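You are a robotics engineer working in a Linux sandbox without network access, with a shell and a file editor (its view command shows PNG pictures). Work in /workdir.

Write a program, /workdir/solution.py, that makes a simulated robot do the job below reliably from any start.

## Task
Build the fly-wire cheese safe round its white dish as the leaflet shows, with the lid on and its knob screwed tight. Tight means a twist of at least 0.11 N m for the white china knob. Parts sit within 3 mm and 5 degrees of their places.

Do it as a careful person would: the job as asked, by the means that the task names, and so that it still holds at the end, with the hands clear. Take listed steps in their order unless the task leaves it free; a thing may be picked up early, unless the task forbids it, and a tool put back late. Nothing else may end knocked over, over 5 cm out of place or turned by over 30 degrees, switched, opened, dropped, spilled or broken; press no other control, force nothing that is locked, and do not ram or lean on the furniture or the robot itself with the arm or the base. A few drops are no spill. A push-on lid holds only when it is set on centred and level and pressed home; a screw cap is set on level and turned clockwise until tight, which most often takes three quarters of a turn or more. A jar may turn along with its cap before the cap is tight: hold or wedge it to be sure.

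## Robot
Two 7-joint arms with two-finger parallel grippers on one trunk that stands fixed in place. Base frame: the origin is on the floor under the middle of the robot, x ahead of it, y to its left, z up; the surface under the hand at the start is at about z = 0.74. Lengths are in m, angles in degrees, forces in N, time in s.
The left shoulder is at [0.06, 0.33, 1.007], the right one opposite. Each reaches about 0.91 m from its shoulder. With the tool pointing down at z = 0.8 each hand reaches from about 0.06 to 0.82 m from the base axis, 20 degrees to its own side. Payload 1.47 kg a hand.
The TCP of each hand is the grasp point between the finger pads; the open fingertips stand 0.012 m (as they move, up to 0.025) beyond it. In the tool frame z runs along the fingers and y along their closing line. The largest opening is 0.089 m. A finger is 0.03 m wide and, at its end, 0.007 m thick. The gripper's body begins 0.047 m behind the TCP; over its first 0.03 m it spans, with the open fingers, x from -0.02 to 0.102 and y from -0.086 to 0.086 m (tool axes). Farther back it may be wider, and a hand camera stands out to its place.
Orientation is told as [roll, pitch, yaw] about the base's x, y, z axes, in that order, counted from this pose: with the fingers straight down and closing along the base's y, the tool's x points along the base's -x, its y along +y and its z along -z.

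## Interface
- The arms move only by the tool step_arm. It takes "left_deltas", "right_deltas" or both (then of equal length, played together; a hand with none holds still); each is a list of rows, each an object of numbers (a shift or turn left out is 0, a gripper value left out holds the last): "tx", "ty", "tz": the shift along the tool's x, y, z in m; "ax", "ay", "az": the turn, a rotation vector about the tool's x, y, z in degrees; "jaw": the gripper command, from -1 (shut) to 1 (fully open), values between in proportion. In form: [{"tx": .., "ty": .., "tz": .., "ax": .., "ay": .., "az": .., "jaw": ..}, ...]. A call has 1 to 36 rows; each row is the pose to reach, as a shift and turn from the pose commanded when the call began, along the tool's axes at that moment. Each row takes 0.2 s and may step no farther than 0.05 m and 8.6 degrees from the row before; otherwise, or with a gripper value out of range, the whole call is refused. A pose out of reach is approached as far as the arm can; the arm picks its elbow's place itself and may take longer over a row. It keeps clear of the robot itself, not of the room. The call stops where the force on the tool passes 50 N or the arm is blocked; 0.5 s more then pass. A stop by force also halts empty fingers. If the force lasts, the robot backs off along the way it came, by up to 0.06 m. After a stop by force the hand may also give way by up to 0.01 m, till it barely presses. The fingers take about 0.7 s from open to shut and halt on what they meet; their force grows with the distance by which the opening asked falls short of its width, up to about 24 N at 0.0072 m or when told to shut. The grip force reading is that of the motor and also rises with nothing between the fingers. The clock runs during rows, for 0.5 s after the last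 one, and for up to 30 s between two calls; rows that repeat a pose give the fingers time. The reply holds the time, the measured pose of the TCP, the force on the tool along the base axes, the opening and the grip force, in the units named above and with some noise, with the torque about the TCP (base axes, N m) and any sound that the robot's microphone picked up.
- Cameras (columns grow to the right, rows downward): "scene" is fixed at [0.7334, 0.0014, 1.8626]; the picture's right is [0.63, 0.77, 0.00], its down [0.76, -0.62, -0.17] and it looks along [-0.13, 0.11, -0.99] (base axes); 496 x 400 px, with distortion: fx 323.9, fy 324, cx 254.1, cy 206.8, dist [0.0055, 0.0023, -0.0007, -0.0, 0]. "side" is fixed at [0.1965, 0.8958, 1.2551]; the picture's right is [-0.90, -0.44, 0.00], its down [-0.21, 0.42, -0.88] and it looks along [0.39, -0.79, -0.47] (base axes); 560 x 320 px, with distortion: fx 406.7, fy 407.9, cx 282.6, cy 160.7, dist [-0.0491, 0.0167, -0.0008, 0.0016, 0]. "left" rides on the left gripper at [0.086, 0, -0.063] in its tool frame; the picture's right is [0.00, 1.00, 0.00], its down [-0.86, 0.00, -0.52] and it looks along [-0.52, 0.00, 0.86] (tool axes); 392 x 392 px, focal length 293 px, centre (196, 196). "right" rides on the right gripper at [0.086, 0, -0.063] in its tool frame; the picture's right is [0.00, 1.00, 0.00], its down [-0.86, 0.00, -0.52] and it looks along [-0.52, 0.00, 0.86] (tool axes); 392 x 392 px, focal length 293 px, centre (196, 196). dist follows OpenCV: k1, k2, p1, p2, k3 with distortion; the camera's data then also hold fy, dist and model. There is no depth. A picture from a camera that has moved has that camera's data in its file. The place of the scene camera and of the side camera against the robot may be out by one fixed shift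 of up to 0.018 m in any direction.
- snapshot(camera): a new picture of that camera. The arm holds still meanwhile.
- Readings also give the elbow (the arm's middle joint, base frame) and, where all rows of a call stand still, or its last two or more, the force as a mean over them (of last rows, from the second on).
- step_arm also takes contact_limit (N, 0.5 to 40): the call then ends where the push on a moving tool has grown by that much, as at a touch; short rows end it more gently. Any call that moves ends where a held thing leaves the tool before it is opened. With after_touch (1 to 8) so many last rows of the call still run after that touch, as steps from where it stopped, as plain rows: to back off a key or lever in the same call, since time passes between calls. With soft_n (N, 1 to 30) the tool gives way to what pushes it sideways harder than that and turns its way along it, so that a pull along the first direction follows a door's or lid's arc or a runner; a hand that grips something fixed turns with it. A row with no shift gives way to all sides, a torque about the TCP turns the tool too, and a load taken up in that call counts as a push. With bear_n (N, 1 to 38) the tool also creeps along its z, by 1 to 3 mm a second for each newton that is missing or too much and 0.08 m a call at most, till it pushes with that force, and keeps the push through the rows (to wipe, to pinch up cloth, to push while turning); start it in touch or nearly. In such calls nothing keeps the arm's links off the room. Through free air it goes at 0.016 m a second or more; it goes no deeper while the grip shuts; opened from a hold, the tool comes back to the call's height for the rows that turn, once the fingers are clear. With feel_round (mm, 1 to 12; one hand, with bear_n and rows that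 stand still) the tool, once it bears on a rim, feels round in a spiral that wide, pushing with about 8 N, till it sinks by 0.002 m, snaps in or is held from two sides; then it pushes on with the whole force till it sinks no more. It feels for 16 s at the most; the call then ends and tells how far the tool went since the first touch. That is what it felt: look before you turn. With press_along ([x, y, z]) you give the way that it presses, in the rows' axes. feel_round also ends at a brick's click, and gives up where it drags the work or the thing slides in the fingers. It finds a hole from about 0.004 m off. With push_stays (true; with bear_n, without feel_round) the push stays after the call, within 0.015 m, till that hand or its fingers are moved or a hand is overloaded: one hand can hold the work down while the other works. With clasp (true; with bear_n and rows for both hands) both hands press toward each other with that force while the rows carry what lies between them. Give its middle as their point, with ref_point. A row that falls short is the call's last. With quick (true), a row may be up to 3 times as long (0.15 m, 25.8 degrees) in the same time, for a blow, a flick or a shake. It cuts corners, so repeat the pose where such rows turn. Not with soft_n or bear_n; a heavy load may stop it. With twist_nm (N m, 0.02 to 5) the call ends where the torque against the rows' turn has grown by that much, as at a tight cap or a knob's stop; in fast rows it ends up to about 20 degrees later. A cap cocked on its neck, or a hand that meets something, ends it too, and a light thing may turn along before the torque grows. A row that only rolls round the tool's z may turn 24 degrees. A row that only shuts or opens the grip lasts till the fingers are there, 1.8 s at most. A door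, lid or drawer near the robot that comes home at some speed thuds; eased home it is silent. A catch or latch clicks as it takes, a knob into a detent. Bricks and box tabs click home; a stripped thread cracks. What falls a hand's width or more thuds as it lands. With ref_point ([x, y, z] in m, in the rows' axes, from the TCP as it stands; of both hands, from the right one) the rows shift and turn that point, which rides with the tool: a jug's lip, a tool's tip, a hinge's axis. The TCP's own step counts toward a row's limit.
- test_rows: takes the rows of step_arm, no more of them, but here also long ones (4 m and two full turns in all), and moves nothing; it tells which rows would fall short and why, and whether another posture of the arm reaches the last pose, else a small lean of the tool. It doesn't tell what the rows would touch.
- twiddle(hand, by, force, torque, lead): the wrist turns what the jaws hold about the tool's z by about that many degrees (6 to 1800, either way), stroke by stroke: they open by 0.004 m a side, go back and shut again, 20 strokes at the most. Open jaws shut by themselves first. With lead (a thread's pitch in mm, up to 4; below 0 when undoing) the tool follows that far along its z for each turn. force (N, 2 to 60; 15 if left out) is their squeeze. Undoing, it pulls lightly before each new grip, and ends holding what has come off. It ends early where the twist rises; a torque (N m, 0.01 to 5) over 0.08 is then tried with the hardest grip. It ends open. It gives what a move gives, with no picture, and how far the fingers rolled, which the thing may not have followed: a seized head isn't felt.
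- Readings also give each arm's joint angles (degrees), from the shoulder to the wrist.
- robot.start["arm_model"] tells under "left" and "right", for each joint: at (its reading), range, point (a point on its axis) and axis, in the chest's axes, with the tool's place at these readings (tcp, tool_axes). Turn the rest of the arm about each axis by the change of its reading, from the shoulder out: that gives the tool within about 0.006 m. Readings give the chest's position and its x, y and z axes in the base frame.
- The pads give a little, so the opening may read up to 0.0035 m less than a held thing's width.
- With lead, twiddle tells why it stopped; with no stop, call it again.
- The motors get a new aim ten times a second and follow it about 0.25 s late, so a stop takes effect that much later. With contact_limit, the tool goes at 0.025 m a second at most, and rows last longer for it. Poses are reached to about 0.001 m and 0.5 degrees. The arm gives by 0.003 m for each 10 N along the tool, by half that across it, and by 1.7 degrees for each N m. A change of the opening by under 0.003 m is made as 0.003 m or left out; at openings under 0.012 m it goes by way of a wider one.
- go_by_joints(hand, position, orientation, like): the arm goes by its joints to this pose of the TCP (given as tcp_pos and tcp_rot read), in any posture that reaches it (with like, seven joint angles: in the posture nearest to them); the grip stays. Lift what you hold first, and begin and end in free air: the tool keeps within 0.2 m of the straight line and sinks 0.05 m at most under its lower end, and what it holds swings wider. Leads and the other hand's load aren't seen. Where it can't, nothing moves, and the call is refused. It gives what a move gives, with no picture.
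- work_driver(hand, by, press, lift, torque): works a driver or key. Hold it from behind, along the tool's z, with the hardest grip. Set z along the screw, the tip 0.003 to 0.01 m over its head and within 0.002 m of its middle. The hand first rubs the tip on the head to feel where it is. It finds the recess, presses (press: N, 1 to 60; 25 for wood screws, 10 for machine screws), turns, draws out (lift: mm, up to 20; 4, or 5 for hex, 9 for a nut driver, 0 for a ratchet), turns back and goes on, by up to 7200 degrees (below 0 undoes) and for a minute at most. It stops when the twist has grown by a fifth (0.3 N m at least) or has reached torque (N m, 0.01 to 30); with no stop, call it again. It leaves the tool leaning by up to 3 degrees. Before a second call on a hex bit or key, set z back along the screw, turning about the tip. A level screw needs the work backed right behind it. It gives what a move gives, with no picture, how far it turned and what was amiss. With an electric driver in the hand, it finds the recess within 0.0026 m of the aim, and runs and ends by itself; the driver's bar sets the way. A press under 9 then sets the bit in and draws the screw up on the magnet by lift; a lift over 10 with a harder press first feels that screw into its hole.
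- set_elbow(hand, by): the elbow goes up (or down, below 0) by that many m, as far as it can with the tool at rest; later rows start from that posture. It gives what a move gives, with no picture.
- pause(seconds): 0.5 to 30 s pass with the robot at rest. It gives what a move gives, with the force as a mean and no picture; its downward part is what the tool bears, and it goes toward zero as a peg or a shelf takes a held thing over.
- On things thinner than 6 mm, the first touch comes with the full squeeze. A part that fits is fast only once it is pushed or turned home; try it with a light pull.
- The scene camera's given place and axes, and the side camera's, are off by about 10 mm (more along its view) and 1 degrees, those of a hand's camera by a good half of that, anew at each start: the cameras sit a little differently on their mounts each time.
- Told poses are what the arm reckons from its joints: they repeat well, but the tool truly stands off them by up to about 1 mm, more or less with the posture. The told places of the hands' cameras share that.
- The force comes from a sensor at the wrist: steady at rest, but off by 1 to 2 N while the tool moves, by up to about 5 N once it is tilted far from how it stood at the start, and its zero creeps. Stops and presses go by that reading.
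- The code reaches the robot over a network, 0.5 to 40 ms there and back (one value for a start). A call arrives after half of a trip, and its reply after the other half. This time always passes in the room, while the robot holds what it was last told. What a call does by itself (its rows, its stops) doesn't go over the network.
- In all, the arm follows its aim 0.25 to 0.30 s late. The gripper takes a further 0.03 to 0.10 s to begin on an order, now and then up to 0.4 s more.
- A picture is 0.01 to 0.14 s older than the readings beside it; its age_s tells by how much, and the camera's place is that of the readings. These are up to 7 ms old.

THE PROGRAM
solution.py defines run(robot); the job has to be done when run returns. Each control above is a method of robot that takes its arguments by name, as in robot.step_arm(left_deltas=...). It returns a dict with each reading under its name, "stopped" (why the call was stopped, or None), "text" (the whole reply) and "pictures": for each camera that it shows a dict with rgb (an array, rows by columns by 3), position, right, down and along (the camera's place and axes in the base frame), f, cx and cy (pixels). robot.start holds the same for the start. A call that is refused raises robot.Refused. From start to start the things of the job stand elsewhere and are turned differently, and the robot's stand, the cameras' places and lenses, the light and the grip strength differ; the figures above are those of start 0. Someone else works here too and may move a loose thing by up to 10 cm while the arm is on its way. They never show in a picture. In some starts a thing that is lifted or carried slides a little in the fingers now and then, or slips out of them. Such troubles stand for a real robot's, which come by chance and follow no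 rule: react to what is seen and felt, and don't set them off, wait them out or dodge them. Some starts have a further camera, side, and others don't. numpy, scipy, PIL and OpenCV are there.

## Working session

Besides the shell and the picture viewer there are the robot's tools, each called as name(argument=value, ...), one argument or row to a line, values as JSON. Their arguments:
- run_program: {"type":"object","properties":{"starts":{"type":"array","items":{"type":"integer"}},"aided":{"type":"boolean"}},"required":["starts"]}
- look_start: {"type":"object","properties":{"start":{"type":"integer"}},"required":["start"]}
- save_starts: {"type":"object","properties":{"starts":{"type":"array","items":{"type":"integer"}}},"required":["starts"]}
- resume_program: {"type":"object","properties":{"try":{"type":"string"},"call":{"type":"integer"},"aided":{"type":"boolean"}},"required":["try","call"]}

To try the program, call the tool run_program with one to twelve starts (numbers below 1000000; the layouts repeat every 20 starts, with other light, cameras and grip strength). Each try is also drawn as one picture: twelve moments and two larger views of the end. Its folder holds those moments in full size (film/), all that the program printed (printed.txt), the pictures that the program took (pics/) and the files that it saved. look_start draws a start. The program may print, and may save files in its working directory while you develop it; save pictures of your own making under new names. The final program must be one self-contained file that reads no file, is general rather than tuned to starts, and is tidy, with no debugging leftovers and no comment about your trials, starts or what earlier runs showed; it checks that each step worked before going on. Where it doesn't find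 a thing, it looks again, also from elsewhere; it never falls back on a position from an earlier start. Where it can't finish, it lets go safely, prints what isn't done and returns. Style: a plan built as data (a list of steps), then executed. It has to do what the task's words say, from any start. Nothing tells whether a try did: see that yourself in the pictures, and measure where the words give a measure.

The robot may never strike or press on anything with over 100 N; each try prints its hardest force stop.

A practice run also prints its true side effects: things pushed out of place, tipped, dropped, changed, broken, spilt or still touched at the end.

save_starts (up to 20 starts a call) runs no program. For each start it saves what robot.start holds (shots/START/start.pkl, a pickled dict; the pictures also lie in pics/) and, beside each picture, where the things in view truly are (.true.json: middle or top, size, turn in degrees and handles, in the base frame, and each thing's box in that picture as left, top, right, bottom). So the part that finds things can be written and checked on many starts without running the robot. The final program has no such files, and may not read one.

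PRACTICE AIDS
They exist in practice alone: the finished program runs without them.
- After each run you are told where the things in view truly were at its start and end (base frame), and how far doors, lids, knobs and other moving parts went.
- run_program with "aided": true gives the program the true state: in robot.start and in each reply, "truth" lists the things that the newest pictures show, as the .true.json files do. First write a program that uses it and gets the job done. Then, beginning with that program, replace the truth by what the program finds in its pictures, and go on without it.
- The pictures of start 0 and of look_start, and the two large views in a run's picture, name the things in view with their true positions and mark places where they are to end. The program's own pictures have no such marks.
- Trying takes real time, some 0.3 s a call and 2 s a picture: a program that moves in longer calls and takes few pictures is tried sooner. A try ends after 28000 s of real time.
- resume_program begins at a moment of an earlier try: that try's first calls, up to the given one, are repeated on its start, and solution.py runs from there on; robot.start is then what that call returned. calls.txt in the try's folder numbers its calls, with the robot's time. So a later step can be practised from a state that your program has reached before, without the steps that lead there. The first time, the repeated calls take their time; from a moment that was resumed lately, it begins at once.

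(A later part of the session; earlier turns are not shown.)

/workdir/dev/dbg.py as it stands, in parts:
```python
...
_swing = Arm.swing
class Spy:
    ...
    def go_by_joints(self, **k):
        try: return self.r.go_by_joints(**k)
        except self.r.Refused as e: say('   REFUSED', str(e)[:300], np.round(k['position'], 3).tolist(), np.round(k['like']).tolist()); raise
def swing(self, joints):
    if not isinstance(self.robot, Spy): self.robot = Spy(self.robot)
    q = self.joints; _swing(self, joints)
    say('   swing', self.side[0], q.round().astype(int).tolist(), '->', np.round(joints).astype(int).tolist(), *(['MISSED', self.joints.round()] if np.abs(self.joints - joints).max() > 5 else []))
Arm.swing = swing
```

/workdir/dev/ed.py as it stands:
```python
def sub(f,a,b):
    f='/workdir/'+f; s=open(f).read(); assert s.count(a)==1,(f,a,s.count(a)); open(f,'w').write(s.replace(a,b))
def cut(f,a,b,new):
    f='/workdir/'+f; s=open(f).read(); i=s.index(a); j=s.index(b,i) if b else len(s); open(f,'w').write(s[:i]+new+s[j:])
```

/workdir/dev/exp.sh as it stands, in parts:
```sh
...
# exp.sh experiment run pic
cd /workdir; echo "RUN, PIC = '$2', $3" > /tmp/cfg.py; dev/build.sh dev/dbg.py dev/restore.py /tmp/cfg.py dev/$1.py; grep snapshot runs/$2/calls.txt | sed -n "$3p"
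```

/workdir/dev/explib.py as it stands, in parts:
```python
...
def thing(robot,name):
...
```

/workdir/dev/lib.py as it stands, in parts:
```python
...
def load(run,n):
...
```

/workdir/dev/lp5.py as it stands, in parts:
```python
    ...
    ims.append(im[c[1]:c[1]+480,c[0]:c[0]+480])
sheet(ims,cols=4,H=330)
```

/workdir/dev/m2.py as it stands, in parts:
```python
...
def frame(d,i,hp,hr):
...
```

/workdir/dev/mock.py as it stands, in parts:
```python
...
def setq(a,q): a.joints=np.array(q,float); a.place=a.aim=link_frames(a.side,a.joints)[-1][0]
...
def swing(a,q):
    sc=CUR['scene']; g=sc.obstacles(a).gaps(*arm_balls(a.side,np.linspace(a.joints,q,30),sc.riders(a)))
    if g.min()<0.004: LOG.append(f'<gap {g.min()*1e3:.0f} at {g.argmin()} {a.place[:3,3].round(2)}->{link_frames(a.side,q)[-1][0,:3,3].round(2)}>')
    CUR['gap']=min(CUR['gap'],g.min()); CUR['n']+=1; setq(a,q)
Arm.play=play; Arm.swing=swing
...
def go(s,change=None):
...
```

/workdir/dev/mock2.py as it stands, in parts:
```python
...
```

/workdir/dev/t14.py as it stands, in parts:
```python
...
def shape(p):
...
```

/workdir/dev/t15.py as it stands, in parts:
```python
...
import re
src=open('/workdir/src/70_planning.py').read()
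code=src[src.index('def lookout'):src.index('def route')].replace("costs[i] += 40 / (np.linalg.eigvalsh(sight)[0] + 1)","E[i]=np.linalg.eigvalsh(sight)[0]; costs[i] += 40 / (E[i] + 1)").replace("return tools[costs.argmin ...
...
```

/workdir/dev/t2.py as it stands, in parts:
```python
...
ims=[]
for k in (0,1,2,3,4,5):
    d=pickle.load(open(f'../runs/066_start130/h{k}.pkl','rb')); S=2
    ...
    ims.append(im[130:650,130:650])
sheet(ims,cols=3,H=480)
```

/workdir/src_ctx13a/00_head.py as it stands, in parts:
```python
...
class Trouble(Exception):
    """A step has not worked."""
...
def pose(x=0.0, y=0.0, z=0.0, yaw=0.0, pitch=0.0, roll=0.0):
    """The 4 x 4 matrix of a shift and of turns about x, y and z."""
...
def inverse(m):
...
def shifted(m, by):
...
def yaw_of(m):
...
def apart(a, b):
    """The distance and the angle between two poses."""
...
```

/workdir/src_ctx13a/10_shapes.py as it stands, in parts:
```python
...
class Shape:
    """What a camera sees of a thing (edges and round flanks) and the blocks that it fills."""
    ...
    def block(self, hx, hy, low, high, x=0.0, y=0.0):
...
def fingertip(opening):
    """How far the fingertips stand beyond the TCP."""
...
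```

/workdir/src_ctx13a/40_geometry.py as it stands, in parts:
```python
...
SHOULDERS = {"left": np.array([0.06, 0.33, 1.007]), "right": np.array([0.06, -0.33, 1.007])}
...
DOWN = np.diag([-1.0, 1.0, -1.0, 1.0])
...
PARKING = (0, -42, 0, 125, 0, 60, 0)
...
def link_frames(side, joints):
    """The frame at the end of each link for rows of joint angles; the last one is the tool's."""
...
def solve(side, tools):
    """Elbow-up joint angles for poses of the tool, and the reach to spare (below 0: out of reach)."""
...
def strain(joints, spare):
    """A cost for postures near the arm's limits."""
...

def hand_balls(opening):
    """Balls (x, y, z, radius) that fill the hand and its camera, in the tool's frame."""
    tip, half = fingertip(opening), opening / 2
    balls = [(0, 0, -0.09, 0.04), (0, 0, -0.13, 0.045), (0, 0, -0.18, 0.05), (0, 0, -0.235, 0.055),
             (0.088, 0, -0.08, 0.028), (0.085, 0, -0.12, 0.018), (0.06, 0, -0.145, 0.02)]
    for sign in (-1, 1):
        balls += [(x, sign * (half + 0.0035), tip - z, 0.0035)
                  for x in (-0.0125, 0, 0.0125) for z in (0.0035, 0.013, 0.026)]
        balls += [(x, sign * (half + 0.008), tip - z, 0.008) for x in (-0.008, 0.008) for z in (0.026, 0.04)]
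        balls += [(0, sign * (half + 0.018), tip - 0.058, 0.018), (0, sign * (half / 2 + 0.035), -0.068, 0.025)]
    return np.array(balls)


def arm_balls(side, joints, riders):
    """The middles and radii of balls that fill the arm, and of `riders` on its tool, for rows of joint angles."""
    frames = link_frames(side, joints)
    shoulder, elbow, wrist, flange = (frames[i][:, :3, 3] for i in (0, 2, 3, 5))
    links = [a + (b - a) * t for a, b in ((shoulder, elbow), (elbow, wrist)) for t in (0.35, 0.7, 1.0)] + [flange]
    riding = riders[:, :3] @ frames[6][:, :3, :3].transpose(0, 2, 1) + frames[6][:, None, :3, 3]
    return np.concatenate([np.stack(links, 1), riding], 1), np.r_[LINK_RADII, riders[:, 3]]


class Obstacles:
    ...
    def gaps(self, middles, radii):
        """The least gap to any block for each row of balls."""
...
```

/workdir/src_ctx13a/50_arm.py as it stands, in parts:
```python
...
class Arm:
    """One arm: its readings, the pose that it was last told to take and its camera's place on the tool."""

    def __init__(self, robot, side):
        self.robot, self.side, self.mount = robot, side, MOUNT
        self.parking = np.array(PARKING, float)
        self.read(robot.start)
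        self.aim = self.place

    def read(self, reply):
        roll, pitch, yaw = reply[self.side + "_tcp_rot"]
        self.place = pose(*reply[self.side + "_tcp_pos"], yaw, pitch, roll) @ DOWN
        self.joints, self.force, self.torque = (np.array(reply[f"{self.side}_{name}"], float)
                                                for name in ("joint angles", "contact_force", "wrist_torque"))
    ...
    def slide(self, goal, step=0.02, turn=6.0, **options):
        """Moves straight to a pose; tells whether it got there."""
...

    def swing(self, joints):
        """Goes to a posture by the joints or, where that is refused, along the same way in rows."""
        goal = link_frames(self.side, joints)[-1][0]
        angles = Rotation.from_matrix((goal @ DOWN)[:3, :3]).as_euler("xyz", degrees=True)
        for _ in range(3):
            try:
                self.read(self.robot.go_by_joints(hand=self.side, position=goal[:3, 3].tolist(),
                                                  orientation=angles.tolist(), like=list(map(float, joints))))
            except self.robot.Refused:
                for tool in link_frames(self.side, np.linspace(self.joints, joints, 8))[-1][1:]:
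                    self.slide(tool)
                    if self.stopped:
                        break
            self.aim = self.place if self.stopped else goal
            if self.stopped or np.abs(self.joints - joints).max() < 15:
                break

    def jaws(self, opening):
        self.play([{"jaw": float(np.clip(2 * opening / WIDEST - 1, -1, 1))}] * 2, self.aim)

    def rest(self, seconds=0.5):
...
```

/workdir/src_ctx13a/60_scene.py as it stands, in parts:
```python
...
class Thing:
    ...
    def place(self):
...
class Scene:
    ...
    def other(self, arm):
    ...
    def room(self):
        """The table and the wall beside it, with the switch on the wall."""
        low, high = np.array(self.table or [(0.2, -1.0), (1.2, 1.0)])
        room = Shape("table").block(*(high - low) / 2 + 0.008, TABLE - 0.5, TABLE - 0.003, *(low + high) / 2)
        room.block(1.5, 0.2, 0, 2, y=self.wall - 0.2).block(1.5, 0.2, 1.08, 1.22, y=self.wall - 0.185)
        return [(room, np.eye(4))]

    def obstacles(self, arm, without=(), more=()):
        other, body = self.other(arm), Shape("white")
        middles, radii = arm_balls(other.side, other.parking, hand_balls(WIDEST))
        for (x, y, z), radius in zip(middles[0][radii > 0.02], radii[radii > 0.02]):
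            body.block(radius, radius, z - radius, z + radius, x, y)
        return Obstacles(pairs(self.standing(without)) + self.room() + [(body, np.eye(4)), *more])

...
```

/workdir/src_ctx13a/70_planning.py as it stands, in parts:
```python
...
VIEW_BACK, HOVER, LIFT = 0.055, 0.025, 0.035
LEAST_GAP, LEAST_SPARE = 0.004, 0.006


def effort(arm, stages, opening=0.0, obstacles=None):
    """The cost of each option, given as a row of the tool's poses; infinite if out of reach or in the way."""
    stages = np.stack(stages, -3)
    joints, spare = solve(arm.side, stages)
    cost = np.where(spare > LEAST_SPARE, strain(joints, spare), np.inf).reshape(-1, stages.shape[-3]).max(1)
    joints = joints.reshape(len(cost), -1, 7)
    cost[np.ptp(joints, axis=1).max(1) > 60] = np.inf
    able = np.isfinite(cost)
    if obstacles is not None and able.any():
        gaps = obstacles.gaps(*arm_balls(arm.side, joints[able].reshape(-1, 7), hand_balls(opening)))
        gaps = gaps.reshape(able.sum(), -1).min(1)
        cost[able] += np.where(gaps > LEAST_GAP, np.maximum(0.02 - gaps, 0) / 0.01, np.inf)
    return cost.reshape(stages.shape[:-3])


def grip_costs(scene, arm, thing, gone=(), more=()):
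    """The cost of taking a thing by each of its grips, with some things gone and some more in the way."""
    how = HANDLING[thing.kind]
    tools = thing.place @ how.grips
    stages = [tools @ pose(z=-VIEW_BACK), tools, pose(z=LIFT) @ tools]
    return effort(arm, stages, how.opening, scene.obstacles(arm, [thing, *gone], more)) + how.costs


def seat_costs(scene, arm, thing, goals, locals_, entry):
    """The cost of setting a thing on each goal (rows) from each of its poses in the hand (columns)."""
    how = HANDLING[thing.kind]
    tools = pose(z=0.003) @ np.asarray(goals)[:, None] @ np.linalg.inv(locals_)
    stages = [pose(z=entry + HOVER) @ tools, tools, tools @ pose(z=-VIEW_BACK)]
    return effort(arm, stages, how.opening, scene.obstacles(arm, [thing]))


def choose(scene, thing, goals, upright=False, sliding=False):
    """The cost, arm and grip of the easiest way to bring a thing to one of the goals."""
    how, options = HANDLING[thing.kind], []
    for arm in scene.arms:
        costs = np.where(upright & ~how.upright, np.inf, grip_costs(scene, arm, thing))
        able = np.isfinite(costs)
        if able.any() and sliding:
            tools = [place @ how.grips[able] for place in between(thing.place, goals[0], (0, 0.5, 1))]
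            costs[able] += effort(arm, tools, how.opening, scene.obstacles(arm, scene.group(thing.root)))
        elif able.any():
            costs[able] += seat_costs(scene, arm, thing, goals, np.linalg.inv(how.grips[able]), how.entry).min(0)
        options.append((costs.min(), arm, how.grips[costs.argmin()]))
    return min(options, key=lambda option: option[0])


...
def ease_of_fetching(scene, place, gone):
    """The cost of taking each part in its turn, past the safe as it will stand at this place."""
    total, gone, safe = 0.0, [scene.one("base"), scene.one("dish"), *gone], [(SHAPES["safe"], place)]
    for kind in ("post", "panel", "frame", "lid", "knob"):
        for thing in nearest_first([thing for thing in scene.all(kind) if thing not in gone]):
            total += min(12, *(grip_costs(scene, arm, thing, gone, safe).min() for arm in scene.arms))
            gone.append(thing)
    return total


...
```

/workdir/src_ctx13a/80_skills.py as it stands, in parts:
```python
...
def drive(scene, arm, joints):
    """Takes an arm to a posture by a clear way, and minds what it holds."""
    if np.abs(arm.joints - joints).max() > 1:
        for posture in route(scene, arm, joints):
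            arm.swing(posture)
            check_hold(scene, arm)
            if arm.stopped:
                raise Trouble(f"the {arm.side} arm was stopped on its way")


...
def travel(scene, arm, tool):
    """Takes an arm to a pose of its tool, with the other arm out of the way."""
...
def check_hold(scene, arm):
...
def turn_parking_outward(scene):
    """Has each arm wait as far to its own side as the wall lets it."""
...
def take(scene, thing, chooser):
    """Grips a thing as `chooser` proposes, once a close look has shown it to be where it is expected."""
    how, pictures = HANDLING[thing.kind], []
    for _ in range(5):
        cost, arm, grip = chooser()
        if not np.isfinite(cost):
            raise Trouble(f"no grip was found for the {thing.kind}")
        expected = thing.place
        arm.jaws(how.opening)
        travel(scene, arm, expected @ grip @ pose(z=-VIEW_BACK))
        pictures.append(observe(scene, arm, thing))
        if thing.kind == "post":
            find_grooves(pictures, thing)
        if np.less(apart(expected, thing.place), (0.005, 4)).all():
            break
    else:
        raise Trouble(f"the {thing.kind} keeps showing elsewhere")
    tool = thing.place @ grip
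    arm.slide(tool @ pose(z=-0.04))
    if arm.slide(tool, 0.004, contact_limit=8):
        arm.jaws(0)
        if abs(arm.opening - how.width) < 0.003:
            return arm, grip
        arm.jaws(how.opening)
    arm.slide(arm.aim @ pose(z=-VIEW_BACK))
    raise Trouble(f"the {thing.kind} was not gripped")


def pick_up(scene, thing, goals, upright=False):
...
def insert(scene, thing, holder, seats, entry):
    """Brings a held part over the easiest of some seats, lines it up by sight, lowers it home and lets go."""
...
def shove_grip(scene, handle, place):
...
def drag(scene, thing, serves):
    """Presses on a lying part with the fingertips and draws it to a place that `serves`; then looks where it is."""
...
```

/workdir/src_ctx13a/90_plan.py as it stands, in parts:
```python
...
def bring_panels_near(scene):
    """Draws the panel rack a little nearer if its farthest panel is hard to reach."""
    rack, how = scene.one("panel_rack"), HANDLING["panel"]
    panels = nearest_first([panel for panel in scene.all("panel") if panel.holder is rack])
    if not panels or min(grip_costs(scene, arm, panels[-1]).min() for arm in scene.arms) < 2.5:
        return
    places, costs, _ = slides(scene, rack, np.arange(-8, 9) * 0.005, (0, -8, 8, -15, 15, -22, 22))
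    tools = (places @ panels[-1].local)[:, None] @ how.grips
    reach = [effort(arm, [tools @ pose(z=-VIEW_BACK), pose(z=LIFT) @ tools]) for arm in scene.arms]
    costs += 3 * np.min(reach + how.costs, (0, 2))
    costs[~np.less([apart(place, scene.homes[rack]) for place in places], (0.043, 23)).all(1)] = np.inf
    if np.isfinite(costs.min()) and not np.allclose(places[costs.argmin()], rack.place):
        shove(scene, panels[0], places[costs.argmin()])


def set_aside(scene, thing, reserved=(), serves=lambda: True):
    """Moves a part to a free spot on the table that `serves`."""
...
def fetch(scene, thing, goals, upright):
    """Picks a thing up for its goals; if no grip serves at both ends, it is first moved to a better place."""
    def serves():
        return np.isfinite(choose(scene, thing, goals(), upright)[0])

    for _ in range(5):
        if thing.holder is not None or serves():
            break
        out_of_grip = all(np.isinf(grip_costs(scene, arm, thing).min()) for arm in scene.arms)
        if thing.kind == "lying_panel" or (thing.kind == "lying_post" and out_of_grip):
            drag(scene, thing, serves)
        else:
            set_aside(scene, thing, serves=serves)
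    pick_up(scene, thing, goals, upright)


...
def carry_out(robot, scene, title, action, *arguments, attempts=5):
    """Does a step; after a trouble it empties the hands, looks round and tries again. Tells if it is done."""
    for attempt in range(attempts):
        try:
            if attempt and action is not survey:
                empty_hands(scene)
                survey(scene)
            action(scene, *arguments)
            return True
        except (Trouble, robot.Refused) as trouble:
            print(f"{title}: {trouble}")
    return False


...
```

```bash
cd /workdir/dev; L=../runs/065_start5311/log.txt; sed -n '27,38p;415,424p;446,456p' $L | cut -c1-170; cat > t4.py <<'E'
from lib import *
import lib
SC=pickle.load(open('scenes.pkl','rb'))
for n in map(int,sys.argv[1:]):
    sc,arm,pic=load('065_start5311',n); sc.table,sc.wall=SC[11]['table'],SC[11]['wall']; turn_parking_outward(sc)
    t=[p for p in sc.all('panel') if p.holder is p.rack][-1]; how=HANDLING['panel']; L=sc.arms[0]
    tools=t.place@how.grips
    print(n,t.place[:3,3],yaw_of(t.place),'grip costs',grip_costs(sc,L,t))
    for name,T in (('back',tools@pose(z=-VIEW_BACK)),('at',tools),('lift',pose(z=LIFT)@tools)):
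        q,sp=solve('left',T); print(name,'spare',(sp*1e3).round(),'gap',(sc.obstacles(L,[t]).gaps(*arm_balls('left',q,hand_balls(how.opening)))*1e3).round())
    base=sc.one('base')
    for i in range(4): print(i,(base.place@how.seats[i])[:2,3],seat_costs(sc,L,t,base.place@how.seats[i]@how.turns,np.linalg.inv(how.grips),how.entry).min(0))
E
python3 t4.py $(sed -n '415,421p' $L | grep -o " p[0-9]*" | tail -1 | tr -d ' p')
```

```text
34 == bring the panels within reach
49    swing r [29, 20, -4, 58, -29, 114, 106] -> [-10, -42, 0, 125, 0, 60, 0]
51    swing l [0, -42, 0, 125, 0, 60, 0] -> [11, 34, 0, 80, 0, 66, -96]
52    p7 panel_rack 0.85/408 [ 0.1 -0.6  0. ]
52    p7 panel_rack 0.86/408 [ 0.1 -0.6  0. ]
52    p7 panel_rack 0.86/409 [ 0.1 -0.6  0. ]
58   take panel left tilt 0 w=5.6 at [681.2 219.9] q=[ 10.  38.   2.  84.  -1.  58. -95.]
64    p8 panel_rack 0.63/428 [ 0.5 -1.6  0.3]
64    p8 panel_rack 0.64/431 [ 0.5 -1.6  0.3]
64    p8 panel_rack 0.64/431 [ 0.5 -1.6  0.3]
64   shove panel_rack miss [ 0.6 -2.3  0.   0.   0.   0.4]
64 == set the base within reach
380   lower above -0.3 err [-0.3  0.5 -0.3  0.1 -0.1 -0.2] F [-0.1  0.6  0.5]
383   insert 
384    p50 base 0.87/626 [ 0.5 -0.5 -0.1]
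384    p50 base 0.87/626 [ 0.5 -0.5 -0.1]
384    p50 base 0.87/626 [ 0.5 -0.5 -0.1]
384    p50 panel 1.00/110 [ 0.2  0.   0.4 -0.1 -0.1 -0. ]
384   check_seated 
384 == slide panel 4 into the grooves
384   take RAISED Trouble('no grip was found for the panel')
388    swing l [26, 35, -1, 76, 1, 69, 24] -> [8, -28, 0, 122, -6, 50, 11]
415 == slide panel 4 into the grooves
422    swing r [28, 20, -2, 58, -30, 114, 106] -> [-10, -42, 0, 125, 0, 60, 0]
425    swing l [-29, -42, 0, 125, -1, 60, 1] -> [15, 59, 0, 40, -8, 79, -111]
426    p57 panel_rack 0.76/267 [ 0.3 -1.  -0.2]
426    p57 panel_rack 0.76/267 [ 0.3 -1.  -0.2]
426    p57 panel_rack 0.76/267 [ 0.3 -1.  -0.2]
432   take panel left tilt 8 w=5.6 at [773.3 185.6] q=[  14.   60.    2.   45.   -9.   72. -111.]
434    p58 panel@hand 0.85/131 [-0.1 -0.6  0.1 -0.6 -0.1]
434    p58 panel@hand 0.91/128 [ 0.  -1.5  0.  -0.4 -0.1]
434    p58 panel@hand 0.91/128 [-0.  -1.5  0.  -0.4 -0.1]
434    p58 panel@hand 0.91/128 [-0.  -7.5  0.  -0.4 -0.1]
```

```bash
cd /workdir/dev; python3 t4.py 50 57
```

```text
50 [0.7736 0.1866 0.746 ] 52.17641522285551 grip costs [inf inf inf inf inf inf inf inf inf inf]
back spare [ -15.    6.   22.   36.   48.  -22.  -46.  -68.  -90. -117.] gap [ 84.  67.  51.  39.  28. 111. 106. 100.  93.  87.]
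at spare [ -5.  12.  26.  37.  47. -13. -33. -51. -71. -94.] gap [ 39.  19.   3. -11. -22.  61.  57.  53.  51.  49.]
lift spare [-11.   7.  21.  33.  44. -18. -38. -57. -76. -98.] gap [67. 50. 35. 20.  7. 94. 89. 85. 82. 79.]
0 [ 0.6291 -0.0789] [   inf 1.7796 1.2179 1.0711 1.4245    inf 1.7796 1.2179 1.0711 1.4245]
1 [ 0.7008 -0.0066] [   inf    inf    inf 1.9195 1.1768    inf    inf    inf 1.9195 1.1768]
2 [0.6285 0.0651] [1.05   1.5869 1.488  1.4523    inf 1.05   1.5869 1.488  1.4523    inf]
3 [ 0.5568 -0.0072] [0.     0.     0.     0.2216 1.2843 0.     0.     0.     0.2216 1.2843]
57 [0.7725 0.1862 0.746 ] 52.16613912160557 grip costs [   inf 1.4142    inf    inf    inf    inf    inf    inf    inf    inf]
back spare [ -14.    7.   23.   37.   49.  -21.  -45.  -67.  -89. -116.] gap [ 84.  67.  52.  39.  29. 109. 106. 100.  94.  87.]
at spare [ -5.  13.  27.  38.  48. -12. -32. -50. -70. -93.] gap [ 38.  18.   2. -10. -22.  61.  57.  54.  51.  49.]
lift spare [-10.   8.  22.  34.  44. -17. -37. -56. -75. -97.] gap [66. 50. 35. 21.  8. 95. 89. 85. 82. 79.]
0 [ 0.6308 -0.0779] [   inf 1.8161 1.219  1.0724 1.4214    inf 1.8161 1.219  1.0724 1.4214]
1 [ 0.7024 -0.0054] [   inf    inf    inf 1.9562 1.213     inf    inf    inf 1.9562 1.213 ]
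2 [0.6299 0.0661] [1.05   1.5872 1.4885 1.4523    inf 1.05   1.5872 1.4885 1.4523    inf]
3 [ 0.5584 -0.0064] [0.     0.     0.     0.2216 1.2832 0.     0.     0.     0.2216 1.2832]
```

```bash
cd /workdir/dev; (timeout 570 python3 mock.py 0 1 2 3 4 5 6 7 8 9 > /tmp/old1.txt 2>&1 &  timeout 570 python3 mock.py 10 11 12 13 14 15 16 17 18 19 > /tmp/old2.txt 2>&1; wait); cat /tmp/old1.txt /tmp/old2.txt | cut -c1-250; cat ed.py
```

```text
0 park-5 diL1.6 poL0.1 poL0.0 poL0.0 poL0.0 paL1.6 paL0.6 paL0.6 paL0.6/15 frR1.5 liR0.8/20 knR1.1 knL0.0 gap 6 n55 24s
1 park-10 [-8,-2,0] baL0.0 diL1.6 poL2.0/20 poL0.0 poL0.0 poL0.0 paR1.1/15 paL0.8/8 paL0.6 <gap 3 at 28 [0.68 0.2  0.88]->[0.59 0.03 0.99]> paL0.1/8 frR1.6 liR0.6/20 knR1.1 knL0.0 gap 3 n56 22s
2 park-20 diL1.6 poR0.0 poR0.0 poL0.0 poL0.0 paL0.6 paL0.6 paL0.5 <gap 3 at 28 [0.61 0.22 0.88]->[0.54 0.04 0.99]> paL0.0 frL1.5 liR0.0 knR1.6 knL0.0 gap 3 n54 20s
3 park-20 [-4,1,-8] paL0.6 [2,0,15] baL0.0 diL1.6 poL2.0/20 poL0.0 poL0.0 poL0.0 paL0.6 paL0.6 paL0.6 paL0.1/8 frR1.5 liR0.0 knR1.2 knR0.0 gap 6 n56 24s
4 park-30 diL1.6 poR0.4 poR0.0 poL0.3 poR0.0 paR0.6 paL0.6 paL0.6 paL0.0 frR2.1 liR0.0 knR1.2 knL0.0 gap 6 n53 21s
5 park-20 [-4,1,22] paL0.6 diL1.6 poL0.3 poL0.0 poL0.0 poL0.0 paL0.6 paL0.6 paL0.5 paL0.4/15 frR1.5 liR0.6/20 knR2.4/20 knR1.1 knL0.0 gap 6 n64 26s
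6 park-20 diL1.6 poL2.0/20 poL0.0 poL0.0 poL0.0 paL1.2/15 paL0.8/8 paL0.6 paL0.0 frR1.5 liR0.2 knR1.1 knL0.0 gap 6 n54 21s
7 park-20 [-6,0,0] baL0.0 diL1.6 poR0.0 poL2.3/20 poL0.0 poL0.0 paR1.7/15 paL1.2/15 paL0.7 paL0.1/8 frR1.5 liR0.6/20 knR1.1 knR0.0 gap 6 n60 21s
8 park-30 [2,0,-15] baL0.0 diL1.6 poL0.7/20 poL0.0 poL0.0 poL0.0 paL1.1/15 paL1.0/15 paL0.7/8 paL0.2/8 frR1.5 liR0.0 knR4.7/35 knR1.1 knL0.0 gap 5 n64 20s
9 park-30 [-4,1,0] paL0.6 [-12,2,0] baR0.0 diL1.6 poR1.0 poL0.0 poL0.0 poL0.0 paR0.8/8 paL0.8/8 paL0.6 paL0.0 frR1.5 liR0.0 knR1.1 knR0.0 gap 6 n57 24s
10 park-20 [-4,1,0] paL1.5 diL1.6 poL2.0/20 poL0.0 poL0.0 poL0.0 paL0.9/8 paL0.7/8 paL0.5 paL0.1/8 frR1.6 liR0.0 knR2.6/20 knR1.1 knL0.0 gap 6 n63 26s
11 park-10 [-3,3,-22] paL0.6 knR2.2 [-6,2,0] baL0.0 diL1.6 poL2.1/20 poL0.0 poL0.0 poL0.0 paL0.7/8 paL0.5 paL0.7/8 paL0.9/15 frL1.5 liR0.6/20 knR1.3 knL0.0 gap 6 n64 26s
12 park-30 frR2.7 [-16,2,0] baR0.0 diL1.6 poR0.0 poL0.0 poL0.0 poL0.0 paL1.1/15 paL0.9/8 paL0.6 <gap 4 at 28 [0.71 0.15 0.88]->[ 0.54 -0.04  0.99]> paL0.4/15 frR1.6 liR0.1 knR1.1 knL0.0 gap 4 n61 25s
13 park-20 [-4,1,15] paL0.6 [-12,-2,0] baL0.0 diL1.6 poL2.0/20 poL0.0 poL0.0 poL0.0 paL1.3/15 paL0.8/8 paL0.7/8 paL0.4/15 frR1.5 liR0.0 knR1.3 knL0.0 gap 4 n61 23s
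14 park-5 [-4,2,8] paL0.6 diL1.6 poL2.2/20 poL0.0 poL0.0 poL0.0 paL0.9/8 paL0.8 paL0.6 paL0.1/8 frL1.5 liR0.1 knR1.1 knL0.0 gap 4 n59 25s
15 park-5 [-2,-1,22] paL0.6 [-12,-2,0] baL0.0 diL1.6 poL2.0/20 poL0.0 poL0.0 poL0.0 paL0.7/8 paL0.7/8 paL0.7/8 paL0.4/15 frL1.5 liR0.0 knR1.4 knL0.0 gap 6 n58 23s
16 park-20 [-2,1,8] paL0.7 diL1.6 poL2.7/20 poL0.9 poL0.0 poL0.0 paR1.0/15 paL1.1/15 paL0.6 <gap 2 at 28 [0.7  0.16 0.88]->[0.61 0.02 0.99]> paL0.4/15 frR1.5 liR0.6/20 knR1.2 knR0.0 gap 2 n57 26s
17 park-30 [-18,0,0] baR0.1 diL1.6 poR0.7 poL0.0 poR0.0 poL0.0 paR0.7/8 paL1.0/15 paL0.6 paL0.6/15 frR1.5 liR0.7/20 knR1.1 knR0.0 gap 6 n58 21s
18 park-10 [-4,1,0] paL0.6 [-8,-2,0] baL0.0 diL1.6 poL2.0/20 poL0.0 poL0.0 poL0.0 paL1.0/15 paL0.8/8 paL0.6 <gap 4 at 28 [0.7  0.25 0.88]->[0.58 0.04 0.99]> paL0.1/8 frR1.5 liR0.6/20 knR2.4/20 knR1.2 knL0.0 gap 4 n60 27s
19 park-5 diL1.6 poL0.3 poL0.3 poL0.2 poR0.0 paL0.6 paL0.6 paL0.6 paL1.1 frL1.5 liL0.0 knR2.4/20 knR1.1 knL0.0 gap 6 n56 22s
def sub(f,a,b):
    f='/workdir/'+f; s=open(f).read(); assert s.count(a)==1,(f,a,s.count(a)); open(f,'w').write(s.replace(a,b))
def cut(f,a,b,new):
    f='/workdir/'+f; s=open(f).read(); i=s.index(a); j=s.index(b,i) if b else len(s); open(f,'w').write(s[:i]+new+s[j:])
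```

```bash
cd /workdir; python3 - <<'E'
import sys; sys.path.insert(0,'dev')
from ed import *
G='src/40_geometry.py'
cut(G,'def hand_balls(opening):','def arm_balls','''def hand_balls(opening):
    """Balls (x, y, z, radius) that fill the hand with its camera and the box opposite, in the tool's frame."""
    tip, half = fingertip(opening), opening / 2
    balls = [(0, 0, -0.18, 0.05), (0, 0, -0.235, 0.055),
             (0.088, 0, -0.08, 0.028), (0.055, 0, -0.11, 0.016), (-0.04, 0, -0.1, 0.028)]
    for sign in (-1, 1):
        balls += [(x, sign * (half + 0.0035), tip - z, 0.0035)
                  for x in (-0.0125, 0, 0.0125) for z in (0.0035, 0.013, 0.026)]
        balls += [(x, sign * (half + 0.008), tip - z, 0.008) for x in (-0.008, 0.008) for z in (0.026, 0.04)]
        balls += [(0, sign * (half + 0.018), tip - 0.058, 0.018), (0, sign * (half / 2 + 0.037), -0.062, 0.025),
                  (0, sign * 0.02, -0.085, 0.035), (0, sign * 0.015, -0.125, 0.04)]
    return np.array(balls)


''')
A='src/50_arm.py'
sub(A,'''    """One arm: its readings, the pose that it was last told to take and its camera's place on the tool."""
''','''    """One arm: its readings, the pose that it was last told to take and its camera's place on the tool.

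    Poses of the tool that have led to trouble in the present step are `shunned`.
    """
''')
sub(A,"        self.parking = np.array(PARKING, float)\n","        self.parking, self.shunned = np.array(PARKING, float), []\n")
cut(A,'    def swing(self, joints):','    def jaws','''    def swing(self, joints):
        """Goes to a posture by the joints or, if that is refused, along the same way in rows; tells if it got there."""
        goal = link_frames(self.side, joints)[-1][0]
        angles = Rotation.from_matrix((goal @ DOWN)[:3, :3]).as_euler("xyz", degrees=True)
        for _ in range(3):
            try:
                self.read(self.robot.go_by_joints(hand=self.side, position=goal[:3, 3].tolist(),
                                                  orientation=angles.tolist(), like=list(map(float, joints))))
            except self.robot.Refused:
                postures = np.linspace(self.joints, joints, 8)[1:]
                for posture, tool in zip(postures, link_frames(self.side, postures)[-1]):
                    if not self.slide(tool) or np.abs(self.joints - posture).max() > 30:
                        return False
            arrived = not self.stopped and apart(self.place, goal)[0] < 0.01
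            self.aim = goal if arrived else self.place
            if not arrived or np.abs(self.joints - joints).max() < 15:
                break
        return arrived

''')
S='src/60_scene.py'
sub(S,'''        """The table and the wall beside it, with the switch on the wall."""''','''        """The table, the plate that the arms stand on and the wall beside them, with the switch on the wall."""''')
sub(S,'''        room.block(1.5, 0.2, 0, 2, y=self.wall - 0.2)''','''        room.block(0.19, 0.45, TABLE - 0.05, TABLE - 0.003)
        room.block(1.5, 0.2, 0, 2, y=self.wall - 0.2)''')
sub(S,'''        other, body = self.other(arm), Shape("white")
''','''        other = self.other(arm)
        body = Shape("white").block(0.07, 0.07, TABLE, 1.08, *SHOULDERS[other.side][:2])
''')
P='src/70_planning.py'
cut(P,'LEAST_GAP, LEAST_SPARE','def grip_costs','''LEAST_GAP, LEAST_SPARE = 0.004, 0.006
MARGINAL, SHUNNED, TOO_HARD = 15, 20, 30


def margin_cost(values, least):
    """Nothing for values over `least`, much for those a little under it, and infinite for the rest."""
    return np.select([values > least, values > least / 3], [0, MARGINAL], np.inf)


def effort(arm, stages, opening=0.0, obstacles=None):
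    """The cost of each option, given as a row of the tool's poses; infinite if out of reach or in the way."""
    stages = np.stack(stages, -3)
    joints, spare = solve(arm.side, stages)
    cost = strain(joints, spare) + margin_cost(spare, LEAST_SPARE)
    for tool in arm.shunned:
        off = inverse(tool) @ stages.reshape(-1, 4, 4)
        cost += SHUNNED * ((np.linalg.norm(off[:, :3, 3], axis=1) < 0.02) & (np.trace(off, axis1=1, axis2=2) > 3.65))
    cost = cost.reshape(-1, stages.shape[-3]).max(1)
    joints = joints.reshape(len(cost), -1, 7)
    cost[np.ptp(joints, axis=1).max(1) > 60] = np.inf
    able = np.isfinite(cost)
    if obstacles is not None and able.any():
        gaps = obstacles.gaps(*arm_balls(arm.side, joints[able].reshape(-1, 7), hand_balls(opening)))
        gaps = gaps.reshape(able.sum(), -1).min(1)
        cost[able] += np.maximum(0.02 - gaps, 0) / 0.01 + margin_cost(gaps, LEAST_GAP)
    return cost.reshape(stages.shape[:-3])


''')
K='src/80_skills.py'
sub(K,'''            arm.swing(posture)
            check_hold(scene, arm)
            if arm.stopped:
                raise Trouble(f"the {arm.side} arm was stopped on its way")
''','''            arrived = arm.swing(posture)
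            check_hold(scene, arm)
            if not arrived:
                arm.shunned.append(link_frames(arm.side, joints)[-1][0])
                arm.slide(shifted(arm.aim, LIFT * UP), 0.006, contact_limit=5)
                raise Trouble(f"the {arm.side} arm did not get through")
''')
sub(K,'''    arm.slide(arm.aim @ pose(z=-VIEW_BACK))
    raise Trouble(f"the {thing.kind} was not gripped")
''','''    arm.shunned.append(tool)
    arm.slide(arm.aim @ pose(z=-VIEW_BACK))
    raise Trouble(f"the {thing.kind} was not gripped")
''')
L='src/90_plan.py'
sub(L,"        return np.isfinite(choose(scene, thing, goals(), upright)[0])\n","        return choose(scene, thing, goals(), upright)[0] < TOO_HARD\n")
sub(L,'''    for attempt in range(attempts):
''','''    for arm in scene.arms:
        arm.shunned.clear()
    for attempt in range(attempts):
''')
E
grep -n "isfinite\|isinf\|np.inf" src/7*.py src/8*.py src/9*.py | cut -c1-170
```

```text
src/70_planning.py:10:    return np.select([values > least, values > least / 3], [0, MARGINAL], np.inf)
src/70_planning.py:23:    cost[np.ptp(joints, axis=1).max(1) > 60] = np.inf
src/70_planning.py:24:    able = np.isfinite(cost)
src/70_planning.py:52:        costs = np.where(upright & ~how.upright, np.inf, grip_costs(scene, arm, thing))
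src/70_planning.py:53:        able = np.isfinite(costs)
src/70_planning.py:69:    costs[scene.gaps(arm, solve(arm.side, tools)[0]) < 0] = np.inf
src/70_planning.py:70:    for i in np.flatnonzero(np.isfinite(costs)):
src/70_planning.py:99:        return 200 * np.maximum(wanted - gaps, 0).max() if clear else np.inf
src/70_planning.py:111:    best_cost, best = np.inf, None
src/70_planning.py:142:    costs += np.where(gaps > 0.007, np.maximum(0.06 - gaps, 0) / 0.02 + 0.02 / np.maximum(gaps, 0.007), np.inf)
src/70_planning.py:143:    return spots[np.argsort(costs)[:min(120, np.isfinite(costs).sum())]]
src/70_planning.py:201:        return np.where(clear, np.maximum(0.04 - gaps[-1], 0) / 0.02, np.inf)
src/70_planning.py:205:    ways, costs = ways[:, np.isfinite(costs)], costs[np.isfinite(costs)]
src/70_planning.py:207:    in_the_way = [[other for other, cost in zip(movable, column) if cost == np.inf] for column in hindrances.T]
src/70_planning.py:232:    costs[(gaps < np.minimum(0.005, gaps[0] - 0.002)).any(0)] = np.inf
src/70_planning.py:233:    return [shifted(start, shifts[i]) for i in np.argsort(costs) if np.isfinite(costs[i])]
src/80_skills.py:117:        if not np.isfinite(cost):
src/80_skills.py:228:    if not np.isfinite(costs.min()):
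src/80_skills.py:265:        if np.isfinite(costs.min()):
src/80_skills.py:268:            costs[np.cos(np.radians(headings - headings[costs.argmin()])) > 0.6] = np.inf
src/80_skills.py:294:        if np.isfinite(costs.min()):
src/80_skills.py:338:            if np.isfinite(cost):
src/90_plan.py:14:        if np.isfinite(shove_grip(scene, base, places[i])[0]):
src/90_plan.py:30:    costs[~np.less([apart(place, scene.homes[rack]) for place in places], (0.043, 23)).all(1)] = np.inf
src/90_plan.py:31:    if np.isfinite(costs.min()) and not np.allclose(places[costs.argmin()], rack.place):
src/90_plan.py:40:        if np.isfinite(choose(scene, thing, goals)[0]):
src/90_plan.py:54:        out_of_grip = all(np.isinf(grip_costs(scene, arm, thing).min()) for arm in scene.arms)
```

```bash
cd /workdir; python3 - <<'E'
import sys; sys.path.insert(0,'dev')
from ed import *
P='src/70_planning.py'; K='src/80_skills.py'; L='src/90_plan.py'
sub(P,"MARGINAL, SHUNNED, TOO_HARD = 15, 20, 30\n","# The cost of a pose that is only just possible, or that has led to trouble.\nDOUBTFUL = 25\n")
sub(P,"[0, MARGINAL]","[0, DOUBTFUL]")
sub(P,"cost += SHUNNED *","cost += DOUBTFUL *")
sub(L,"[0] < TOO_HARD","[0] < DOUBTFUL")
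sub(K,"""        if np.isfinite(costs.min()):
            travel(scene, arm, views""","""        if costs.min() < DOUBTFUL:
            travel(scene, arm, views""")
sub(K,"""        if np.isfinite(costs.min()):
            goal = goals""","""        if costs.min() < DOUBTFUL:
            goal = goals""")
sub(K,"            if np.isfinite(cost):\n                break","            if cost < DOUBTFUL:\n                break")
sub(L,"if np.isfinite(shove_grip(scene, base, places[i])[0]):","if shove_grip(scene, base, places[i])[0] < DOUBTFUL:")
sub(L,"all(np.isinf(grip_costs(scene, arm, thing).min()) for arm in scene.arms)","all(grip_costs(scene, arm, thing).min() > 2 * DOUBTFUL for arm in scene.arms)")
sub('dev/mock.py',"CUR['n']+=1; setq(a,q)","CUR['n']+=1; setq(a,q); return True")
sub('dev/dbg.py',"q = self.joints; _swing(self, joints)","q = self.joints; r = _swing(self, joints)")
sub('dev/dbg.py',"> 5 else []))\n","> 15 or not r else []))\n    return r\n")
sub('dev/t2.py',"(0,1,2,3,4,5)","(0,2,4,5)"); sub('dev/t2.py',"cols=3,H=480","cols=4,H=330")
E
awk 'length>120 {print FILENAME": "FNR": "length}' src/*.py; cd dev; python3 t2.py >/dev/null;  (timeout 570 python3 mock.py 0 1 2 3 4 5 6 7 8 9 > /tmp/new1.txt 2>&1 &  timeout 570 python3 mock.py 10 11 12 13 14 15 16 17 18 19 > /tmp/new2.txt 2>&1; wait); cat /tmp/new1.txt /tmp/new2.txt | sed 's/<gap \([0-9-]*\) at[^>]*>[^>]*>/<\1>/g; s/ po.0\.0//g; s/diL1.6//' | cut -c1-250
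```

```text
0 park-5  poL0.1 paL1.6 paL0.6 paL0.6 paL0.6/15 frR1.5 liR0.8/20 knR1.1 knL0.0 gap 6 n55 23s
1 park-10 [-8,-2,0] baL0.0  poL2.0/20 paR1.1/15 paL0.8/8 paL0.6 <3> paL0.1/8 frR1.6 liR0.6/20 knR1.1 knL0.0 gap 3 n56 22s
2 park-20  paL0.6 paL0.6 paL0.5 <3> paL0.0 frL1.5 liR0.0 knR1.6 knL0.0 gap 3 n54 21s
3 park-20 [-4,1,-8] paL0.6 [2,0,15] baL0.0  poL2.0/20 paL0.6 paL0.6 paL0.6 paL0.1/8 frR1.5 liR0.0 knR1.2 knR0.0 gap 6 n56 24s
4 park-30  poR0.4 poL0.3 paR0.6 paL0.6 paL0.6 paL0.0 frR2.1 liR0.0 knR1.2 knL0.0 gap 6 n53 22s
5 park-20 [-4,1,22] paL0.6  poL0.3 paL0.6 paL0.6 paL0.5 paL0.4/15 frR1.5 liR0.6/20 knR2.4/20 knR1.1 knL0.0 gap 6 n64 28s
6 park-20  poL2.0/20 paL1.2/15 paL0.8/8 paL0.6 paL0.0 frR1.5 liR0.2 knR1.1 knL0.0 gap 6 n54 22s
7 park-20 [-6,0,0] baL0.0  poL2.3/20 paR1.7/15 paL1.2/15 paL0.7 paL0.1/8 frR1.5 liR0.6/20 knR1.1 knR0.0 gap 6 n60 21s
8 park-30 [2,0,-15] baL0.0  poL0.7/20 paL1.1/15 paL1.0/15 paL0.7/8 paL0.2/8 frR1.5 liR0.0 knR4.7/35 knR1.1 knL0.0 gap 5 n64 22s
9 park-30 [-4,1,0] paL0.6 [-12,2,0] baR0.0  poR1.0 paR0.8/8 paL0.8/8 paL0.6 paL0.0 frR1.5 liR0.0 knR1.1 knR0.0 gap 6 n57 24s
10 park-20 [-4,1,0] paL1.5  poL2.0/20 paL0.9/8 paL0.7/8 paL0.5 paL0.1/8 frR1.6 liR0.0 knR2.6/20 knR1.1 knL0.0 gap 6 n63 26s
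11 park-10 [-3,3,-22] paL0.6 knR2.2 [-6,2,0] baL0.0  poL2.1/20 paL0.7/8 paL0.5 paL0.7/8 paL0.9/15 frL1.5 liR0.6/20 knR1.3 knL0.0 gap 6 n64 26s
12 park-30 frR2.7 [-16,2,0] baR0.0  paL1.1/15 paL0.9/8 paL0.6 <4> paL0.4/15 frR1.6 liR0.1 knR1.1 knL0.0 gap 4 n61 26s
13 park-20 [-4,1,15] paL0.6 [-12,-2,0] baL0.0  poL2.0/20 paL1.3/15 paL0.8/8 paL0.7/8 paL0.4/15 frR1.5 liR0.0 knR1.3 knL0.0 gap 4 n61 23s
14 park-5 [-4,2,8] paL0.6  poL2.2/20 paL0.9/8 paL0.8 paL0.6 paL0.1/8 frL1.5 liR0.1 knR1.1 knL0.0 gap 4 n59 26s
15 park-5 [-2,-1,22] paL0.6 [-12,-2,0] baL0.0  poL2.0/20 paL0.7/8 paL0.7/8 paL0.7/8 paL0.4/15 frL1.5 liR0.0 knR1.4 knL0.0 gap 6 n58 24s
16 park-20 [-2,1,8] paL0.7  poL2.7/20 poL0.9 paR1.0/15 paL1.1/15 paL0.6 <2> paL0.4/15 frR1.5 liR0.6/20 knR1.2 knR0.0 gap 2 n57 26s
17 park-30 [-18,0,0] baR0.1  poR0.7 paR0.7/8 paL1.0/15 paL0.6 paL0.6/15 frR1.5 liR0.7/20 knR1.1 knR0.0 gap 6 n58 23s
18 park-10 [-4,1,0] paL0.6 [-8,-2,0] baL0.0  poL2.0/20 paL1.0/15 paL0.8/8 paL0.6 <4> paL0.1/8 frR1.5 liR0.6/20 knR2.4/20 knR1.2 knL0.0 gap 4 n60 27s
19 park-5  poL0.3 poL0.3 poL0.2 paL0.6 paL0.6 paL0.6 paL1.1 frL1.5 liL0.0 knR2.4/20 knR1.1 knL0.0 gap 6 n56 23s
```

View /workdir/pics/a.png

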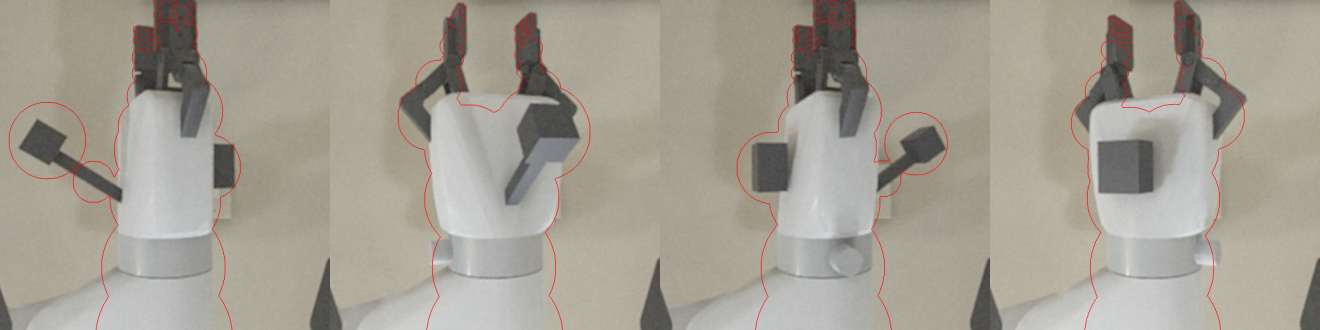

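```bash
cd /workdir/dev; cat > t5.py <<'E'
import mock
from mock import *
import lib
mock.PLAN[:]=[s for s in lib.PLAN if 'base within' not in s[0]]
go(11)
E
(timeout 570 python3 mock2.py 0 0 1 2 3 4 5 6 7 8 9 > /tmp/m1.txt 2>&1 &  (timeout 500 python3 mock2.py 0 10 11 12 13 14 15 16 17 18 19; python3 t5.py) > /tmp/m2.txt 2>&1; wait); cat /tmp/m1.txt /tmp/m2.txt | sed 's/<gap \([0-9-]*\) at[^>]*>[^>]*>/<\1>/g; s/park-[0-9]* //; s/stand post . in the base: //' | cut -c1-200
```

```text
0 n3 (0.44,0.18,131) lyR10.5/45 poL0.0 gap 8 n25 13s
1 n3 (0.44,0.14,141) lyR9.5/45 poL0.0 gap 6 n29 16s
2 n0 (0.49,0.08,-175) FAIL the post lies where it can be neither gripped nor drawn out gap 15 n4 11s
3 n0 (0.55,0.08,156) lyL2.7 lyL10.9/45 poL2.0/20 gap 8 n21 15s
4 n3 (0.31,-0.01,-170) lyL10.1/45 poR0.0 gap 9 n25 15s
5 n2 (0.45,0.10,-140) lyL9.7/45 poL0.0 gap 5 n25 18s
6 n1 (0.42,0.20,89) drag[-4.  0.] lyL10.6/45 poL0.0 gap 9 n23 14s
7 n0 (0.51,0.23,10) lyR37.3/45 lyL9.8/45 poR0.0 gap 8 n21 13s
8 n0 (0.42,0.13,-124) lyL13.4/58 poR0.0 gap 9 n14 11s
9 n2 (0.42,0.09,100) FAIL the post lies where it can be neither gripped nor drawn out gap 9 n18 16s
10 n0 (0.44,0.08,-101) lyL9.4/45 poL2.0/20 gap 9 n16 14s
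11 n1 (0.46,0.31,-113) lyL10.1/45 poL0.0 gap 9 n26 16s
12 n2 (0.56,0.04,-135) lyL9.1/45 poR0.0 gap 8 n29 17s
13 n2 (0.67,0.06,123) drag[-4.  8.] lyL10.7/45 poL0.0 gap 9 n25 14s
14 n0 (0.62,0.41,163) lyL2.7 lyL10.2/45 poL2.2/20 gap 8 n18 15s
15 n0 (0.47,0.32,-147) lyL2.8 lyL10.0/45 poL2.0/20 gap 8 n21 14s
16 n1 (0.46,0.06,55) lyL2.8 lyL9.8/45 poL0.9 gap 5 n24 17s
17 n0 (0.51,0.03,-169) drag[-4.  0.] lyL10.7/45 poR0.7 gap 9 n18 14s
18 n3 (0.68,0.08,-21) lyL3.4 lyL9.9/45 poL0.0 gap 9 n34 21s
19 n3 (0.36,0.13,-102) lyL28.6/22 lyL9.1/45 poL0.3 gap 9 n28 18s
11 [-3,3,-22] paL0.6 diL1.6 poL2.6/20 poL1.0 poL0.0 poL0.0 paL2.7/22 paL1.2/15 paL1.0 paL26.5/8 frL1.5 liR0.6/20 knL2.4/20 knR1.6 knR0.3 gap 6 n61 23s
```

```bash
cd /workdir; python3 - <<'E'
import sys; sys.path.insert(0,'dev')
from ed import *
L='src/90_plan.py'
cut(L,"    for _ in range(5):\n        if thing.holder is not None or serves():","    pick_up(scene, thing, goals, upright)",'''    for _ in range(5):
        if thing.holder is not None or serves():
            break
        if thing.kind == "lying_panel":
            drag(scene, thing, serves)
        elif thing.kind == "lying_post" and least_grip_cost(scene, thing) > 2 * DOUBTFUL:
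            drag(scene, thing, lambda: least_grip_cost(scene, thing) < DOUBTFUL)
        else:
            set_aside(scene, thing, serves=serves)
''')
sub(L,"min(grip_costs(scene, arm, panels[-1]).min() for arm in scene.arms) < 2.5","least_grip_cost(scene, panels[-1]) < 2.5")
P='src/70_planning.py'
sub(P,"def seat_costs(",'''def least_grip_cost(scene, thing, gone=(), more=()):
    return min(grip_costs(scene, arm, thing, gone, more).min() for arm in scene.arms)


def seat_costs(''')
sub(P,"min(12, *(grip_costs(scene, arm, thing, gone, safe).min() for arm in scene.arms))","min(12, least_grip_cost(scene, thing, gone, safe))")
E
cd dev; (timeout 570 sh -c 'python3 mock2.py 0 2 9 6 13 17; python3 mock2.py 1 0 1 2 3 4 5 6 7 8 9' > /tmp/m1.txt 2>&1 &  timeout 570 sh -c 'python3 mock2.py 1 10 11 12 13 14 15 16 17 18 19; python3 mock2.py 2 4 2 9 19 8' > /tmp/m2.txt 2>&1; wait); cat /tmp/m1.txt /tmp/m2.txt | sed 's/<gap \([0-9-]*\) at[^>]*>[^>]*>/<\1>/g; s/park-[0-9]* //; s/stand post . in the base: //; s/ n[0-9]* [0-9]*s$//' | cut -c1-200
```

```text
2 n0 (0.49,0.08,-175) drag[0. 2.] lyL3.1 lyL11.6/45 poR0.0 gap 9
9 n2 (0.42,0.09,100) drag[ 0. -8.] lyL3.5/22 lyR10.2/45 poL0.0 gap 9
6 n1 (0.42,0.20,89) drag[-4.  0.] lyL10.6/45 poL0.0 gap 9
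13 n2 (0.67,0.06,123) drag[ 6. -6.] lyL4.3/22 lyL10.5/45 poL0.0 gap 9
17 n0 (0.51,0.03,-169) drag[-4.  0.] lyL10.7/45 poR0.7 gap 9
0 n1 (0.67,0.12,-166) lyL10.4/45 poL0.0 gap 8
1 n1 (0.55,0.19,-74) FAIL the post lies where it can be neither gripped nor drawn out gap 9
2 n1 (0.49,0.16,106) drag[-2.  0.] lyL14.2/58 poR0.0 gap 7
3 n0 (0.47,0.05,175) FAIL the post lies where it can be neither gripped nor drawn out gap 15
4 n1 (0.39,0.07,91) lyR28.8/22 lyR13.5/58 poR0.0 gap 5
5 n3 (0.51,0.07,179) drag[0. 2.] lyR10.6/45 <3> poL0.0 gap 3
6 n1 (0.53,0.18,-69) FAIL the post lies where it can be neither gripped nor drawn out gap 9
7 n0 (0.44,0.19,-126) lyL10.2/45 poR0.0 gap 9
8 n1 (0.51,-0.01,-179) drag[10.  0.] lyL2.5 lyR10.0/45 poL0.0 gap 9
9 n2 (0.52,0.13,-96) drag[ 2. 10.] lyL2.7 lyR10.2/45 poL0.0 gap 9
10 n3 (0.46,0.08,-18) lyR2.5 lyL9.0/45 poL0.0 gap 9
11 n0 (0.66,0.12,-8) FAIL the post lies where it can be neither gripped nor drawn out gap 15
12 n3 (0.67,-0.12,59) lyR2.5 lyR9.5/45 poL0.0 gap 9
13 n0 (0.49,0.30,87) lyL9.6/45 <4> poL2.0/20 gap 4
14 n3 (0.46,0.29,94) lyL3.2 lyL9.1/45 poL0.0 gap 9
15 n3 (0.50,0.24,72) lyL9.6/45 poL0.0 gap 9
16 n1 (0.47,0.00,-69) lyR10.2/45 poL0.9 gap 9
17 n3 (0.77,-0.14,-24) lyR3.3 lyR10.2/45 poR0.0 gap 9
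18 n3 (0.59,0.11,41) lyL28.4 lyL9.9/45 poL0.0 gap 5
19 n0 (0.46,0.29,-80) drag[4. 0.] lyL9.6/45 poL0.3 gap 8
4 n2 (0.30,-0.05,-108) lyL9.3/45 poL0.4 gap 9
2 n0 (0.39,0.27,-88) lyL3.6 lyL11.6/45 poR0.0 gap 9
9 n2 (0.43,0.07,-88) drag[-2.  0.] lyL9.6/45 poL0.0 gap 9
19 n3 (0.56,0.25,71) lyL3.0 lyL9.1/45 poL0.3 gap 9
8 n1 (0.61,0.01,150) lyR10.2/45 poL0.0 gap 9
```

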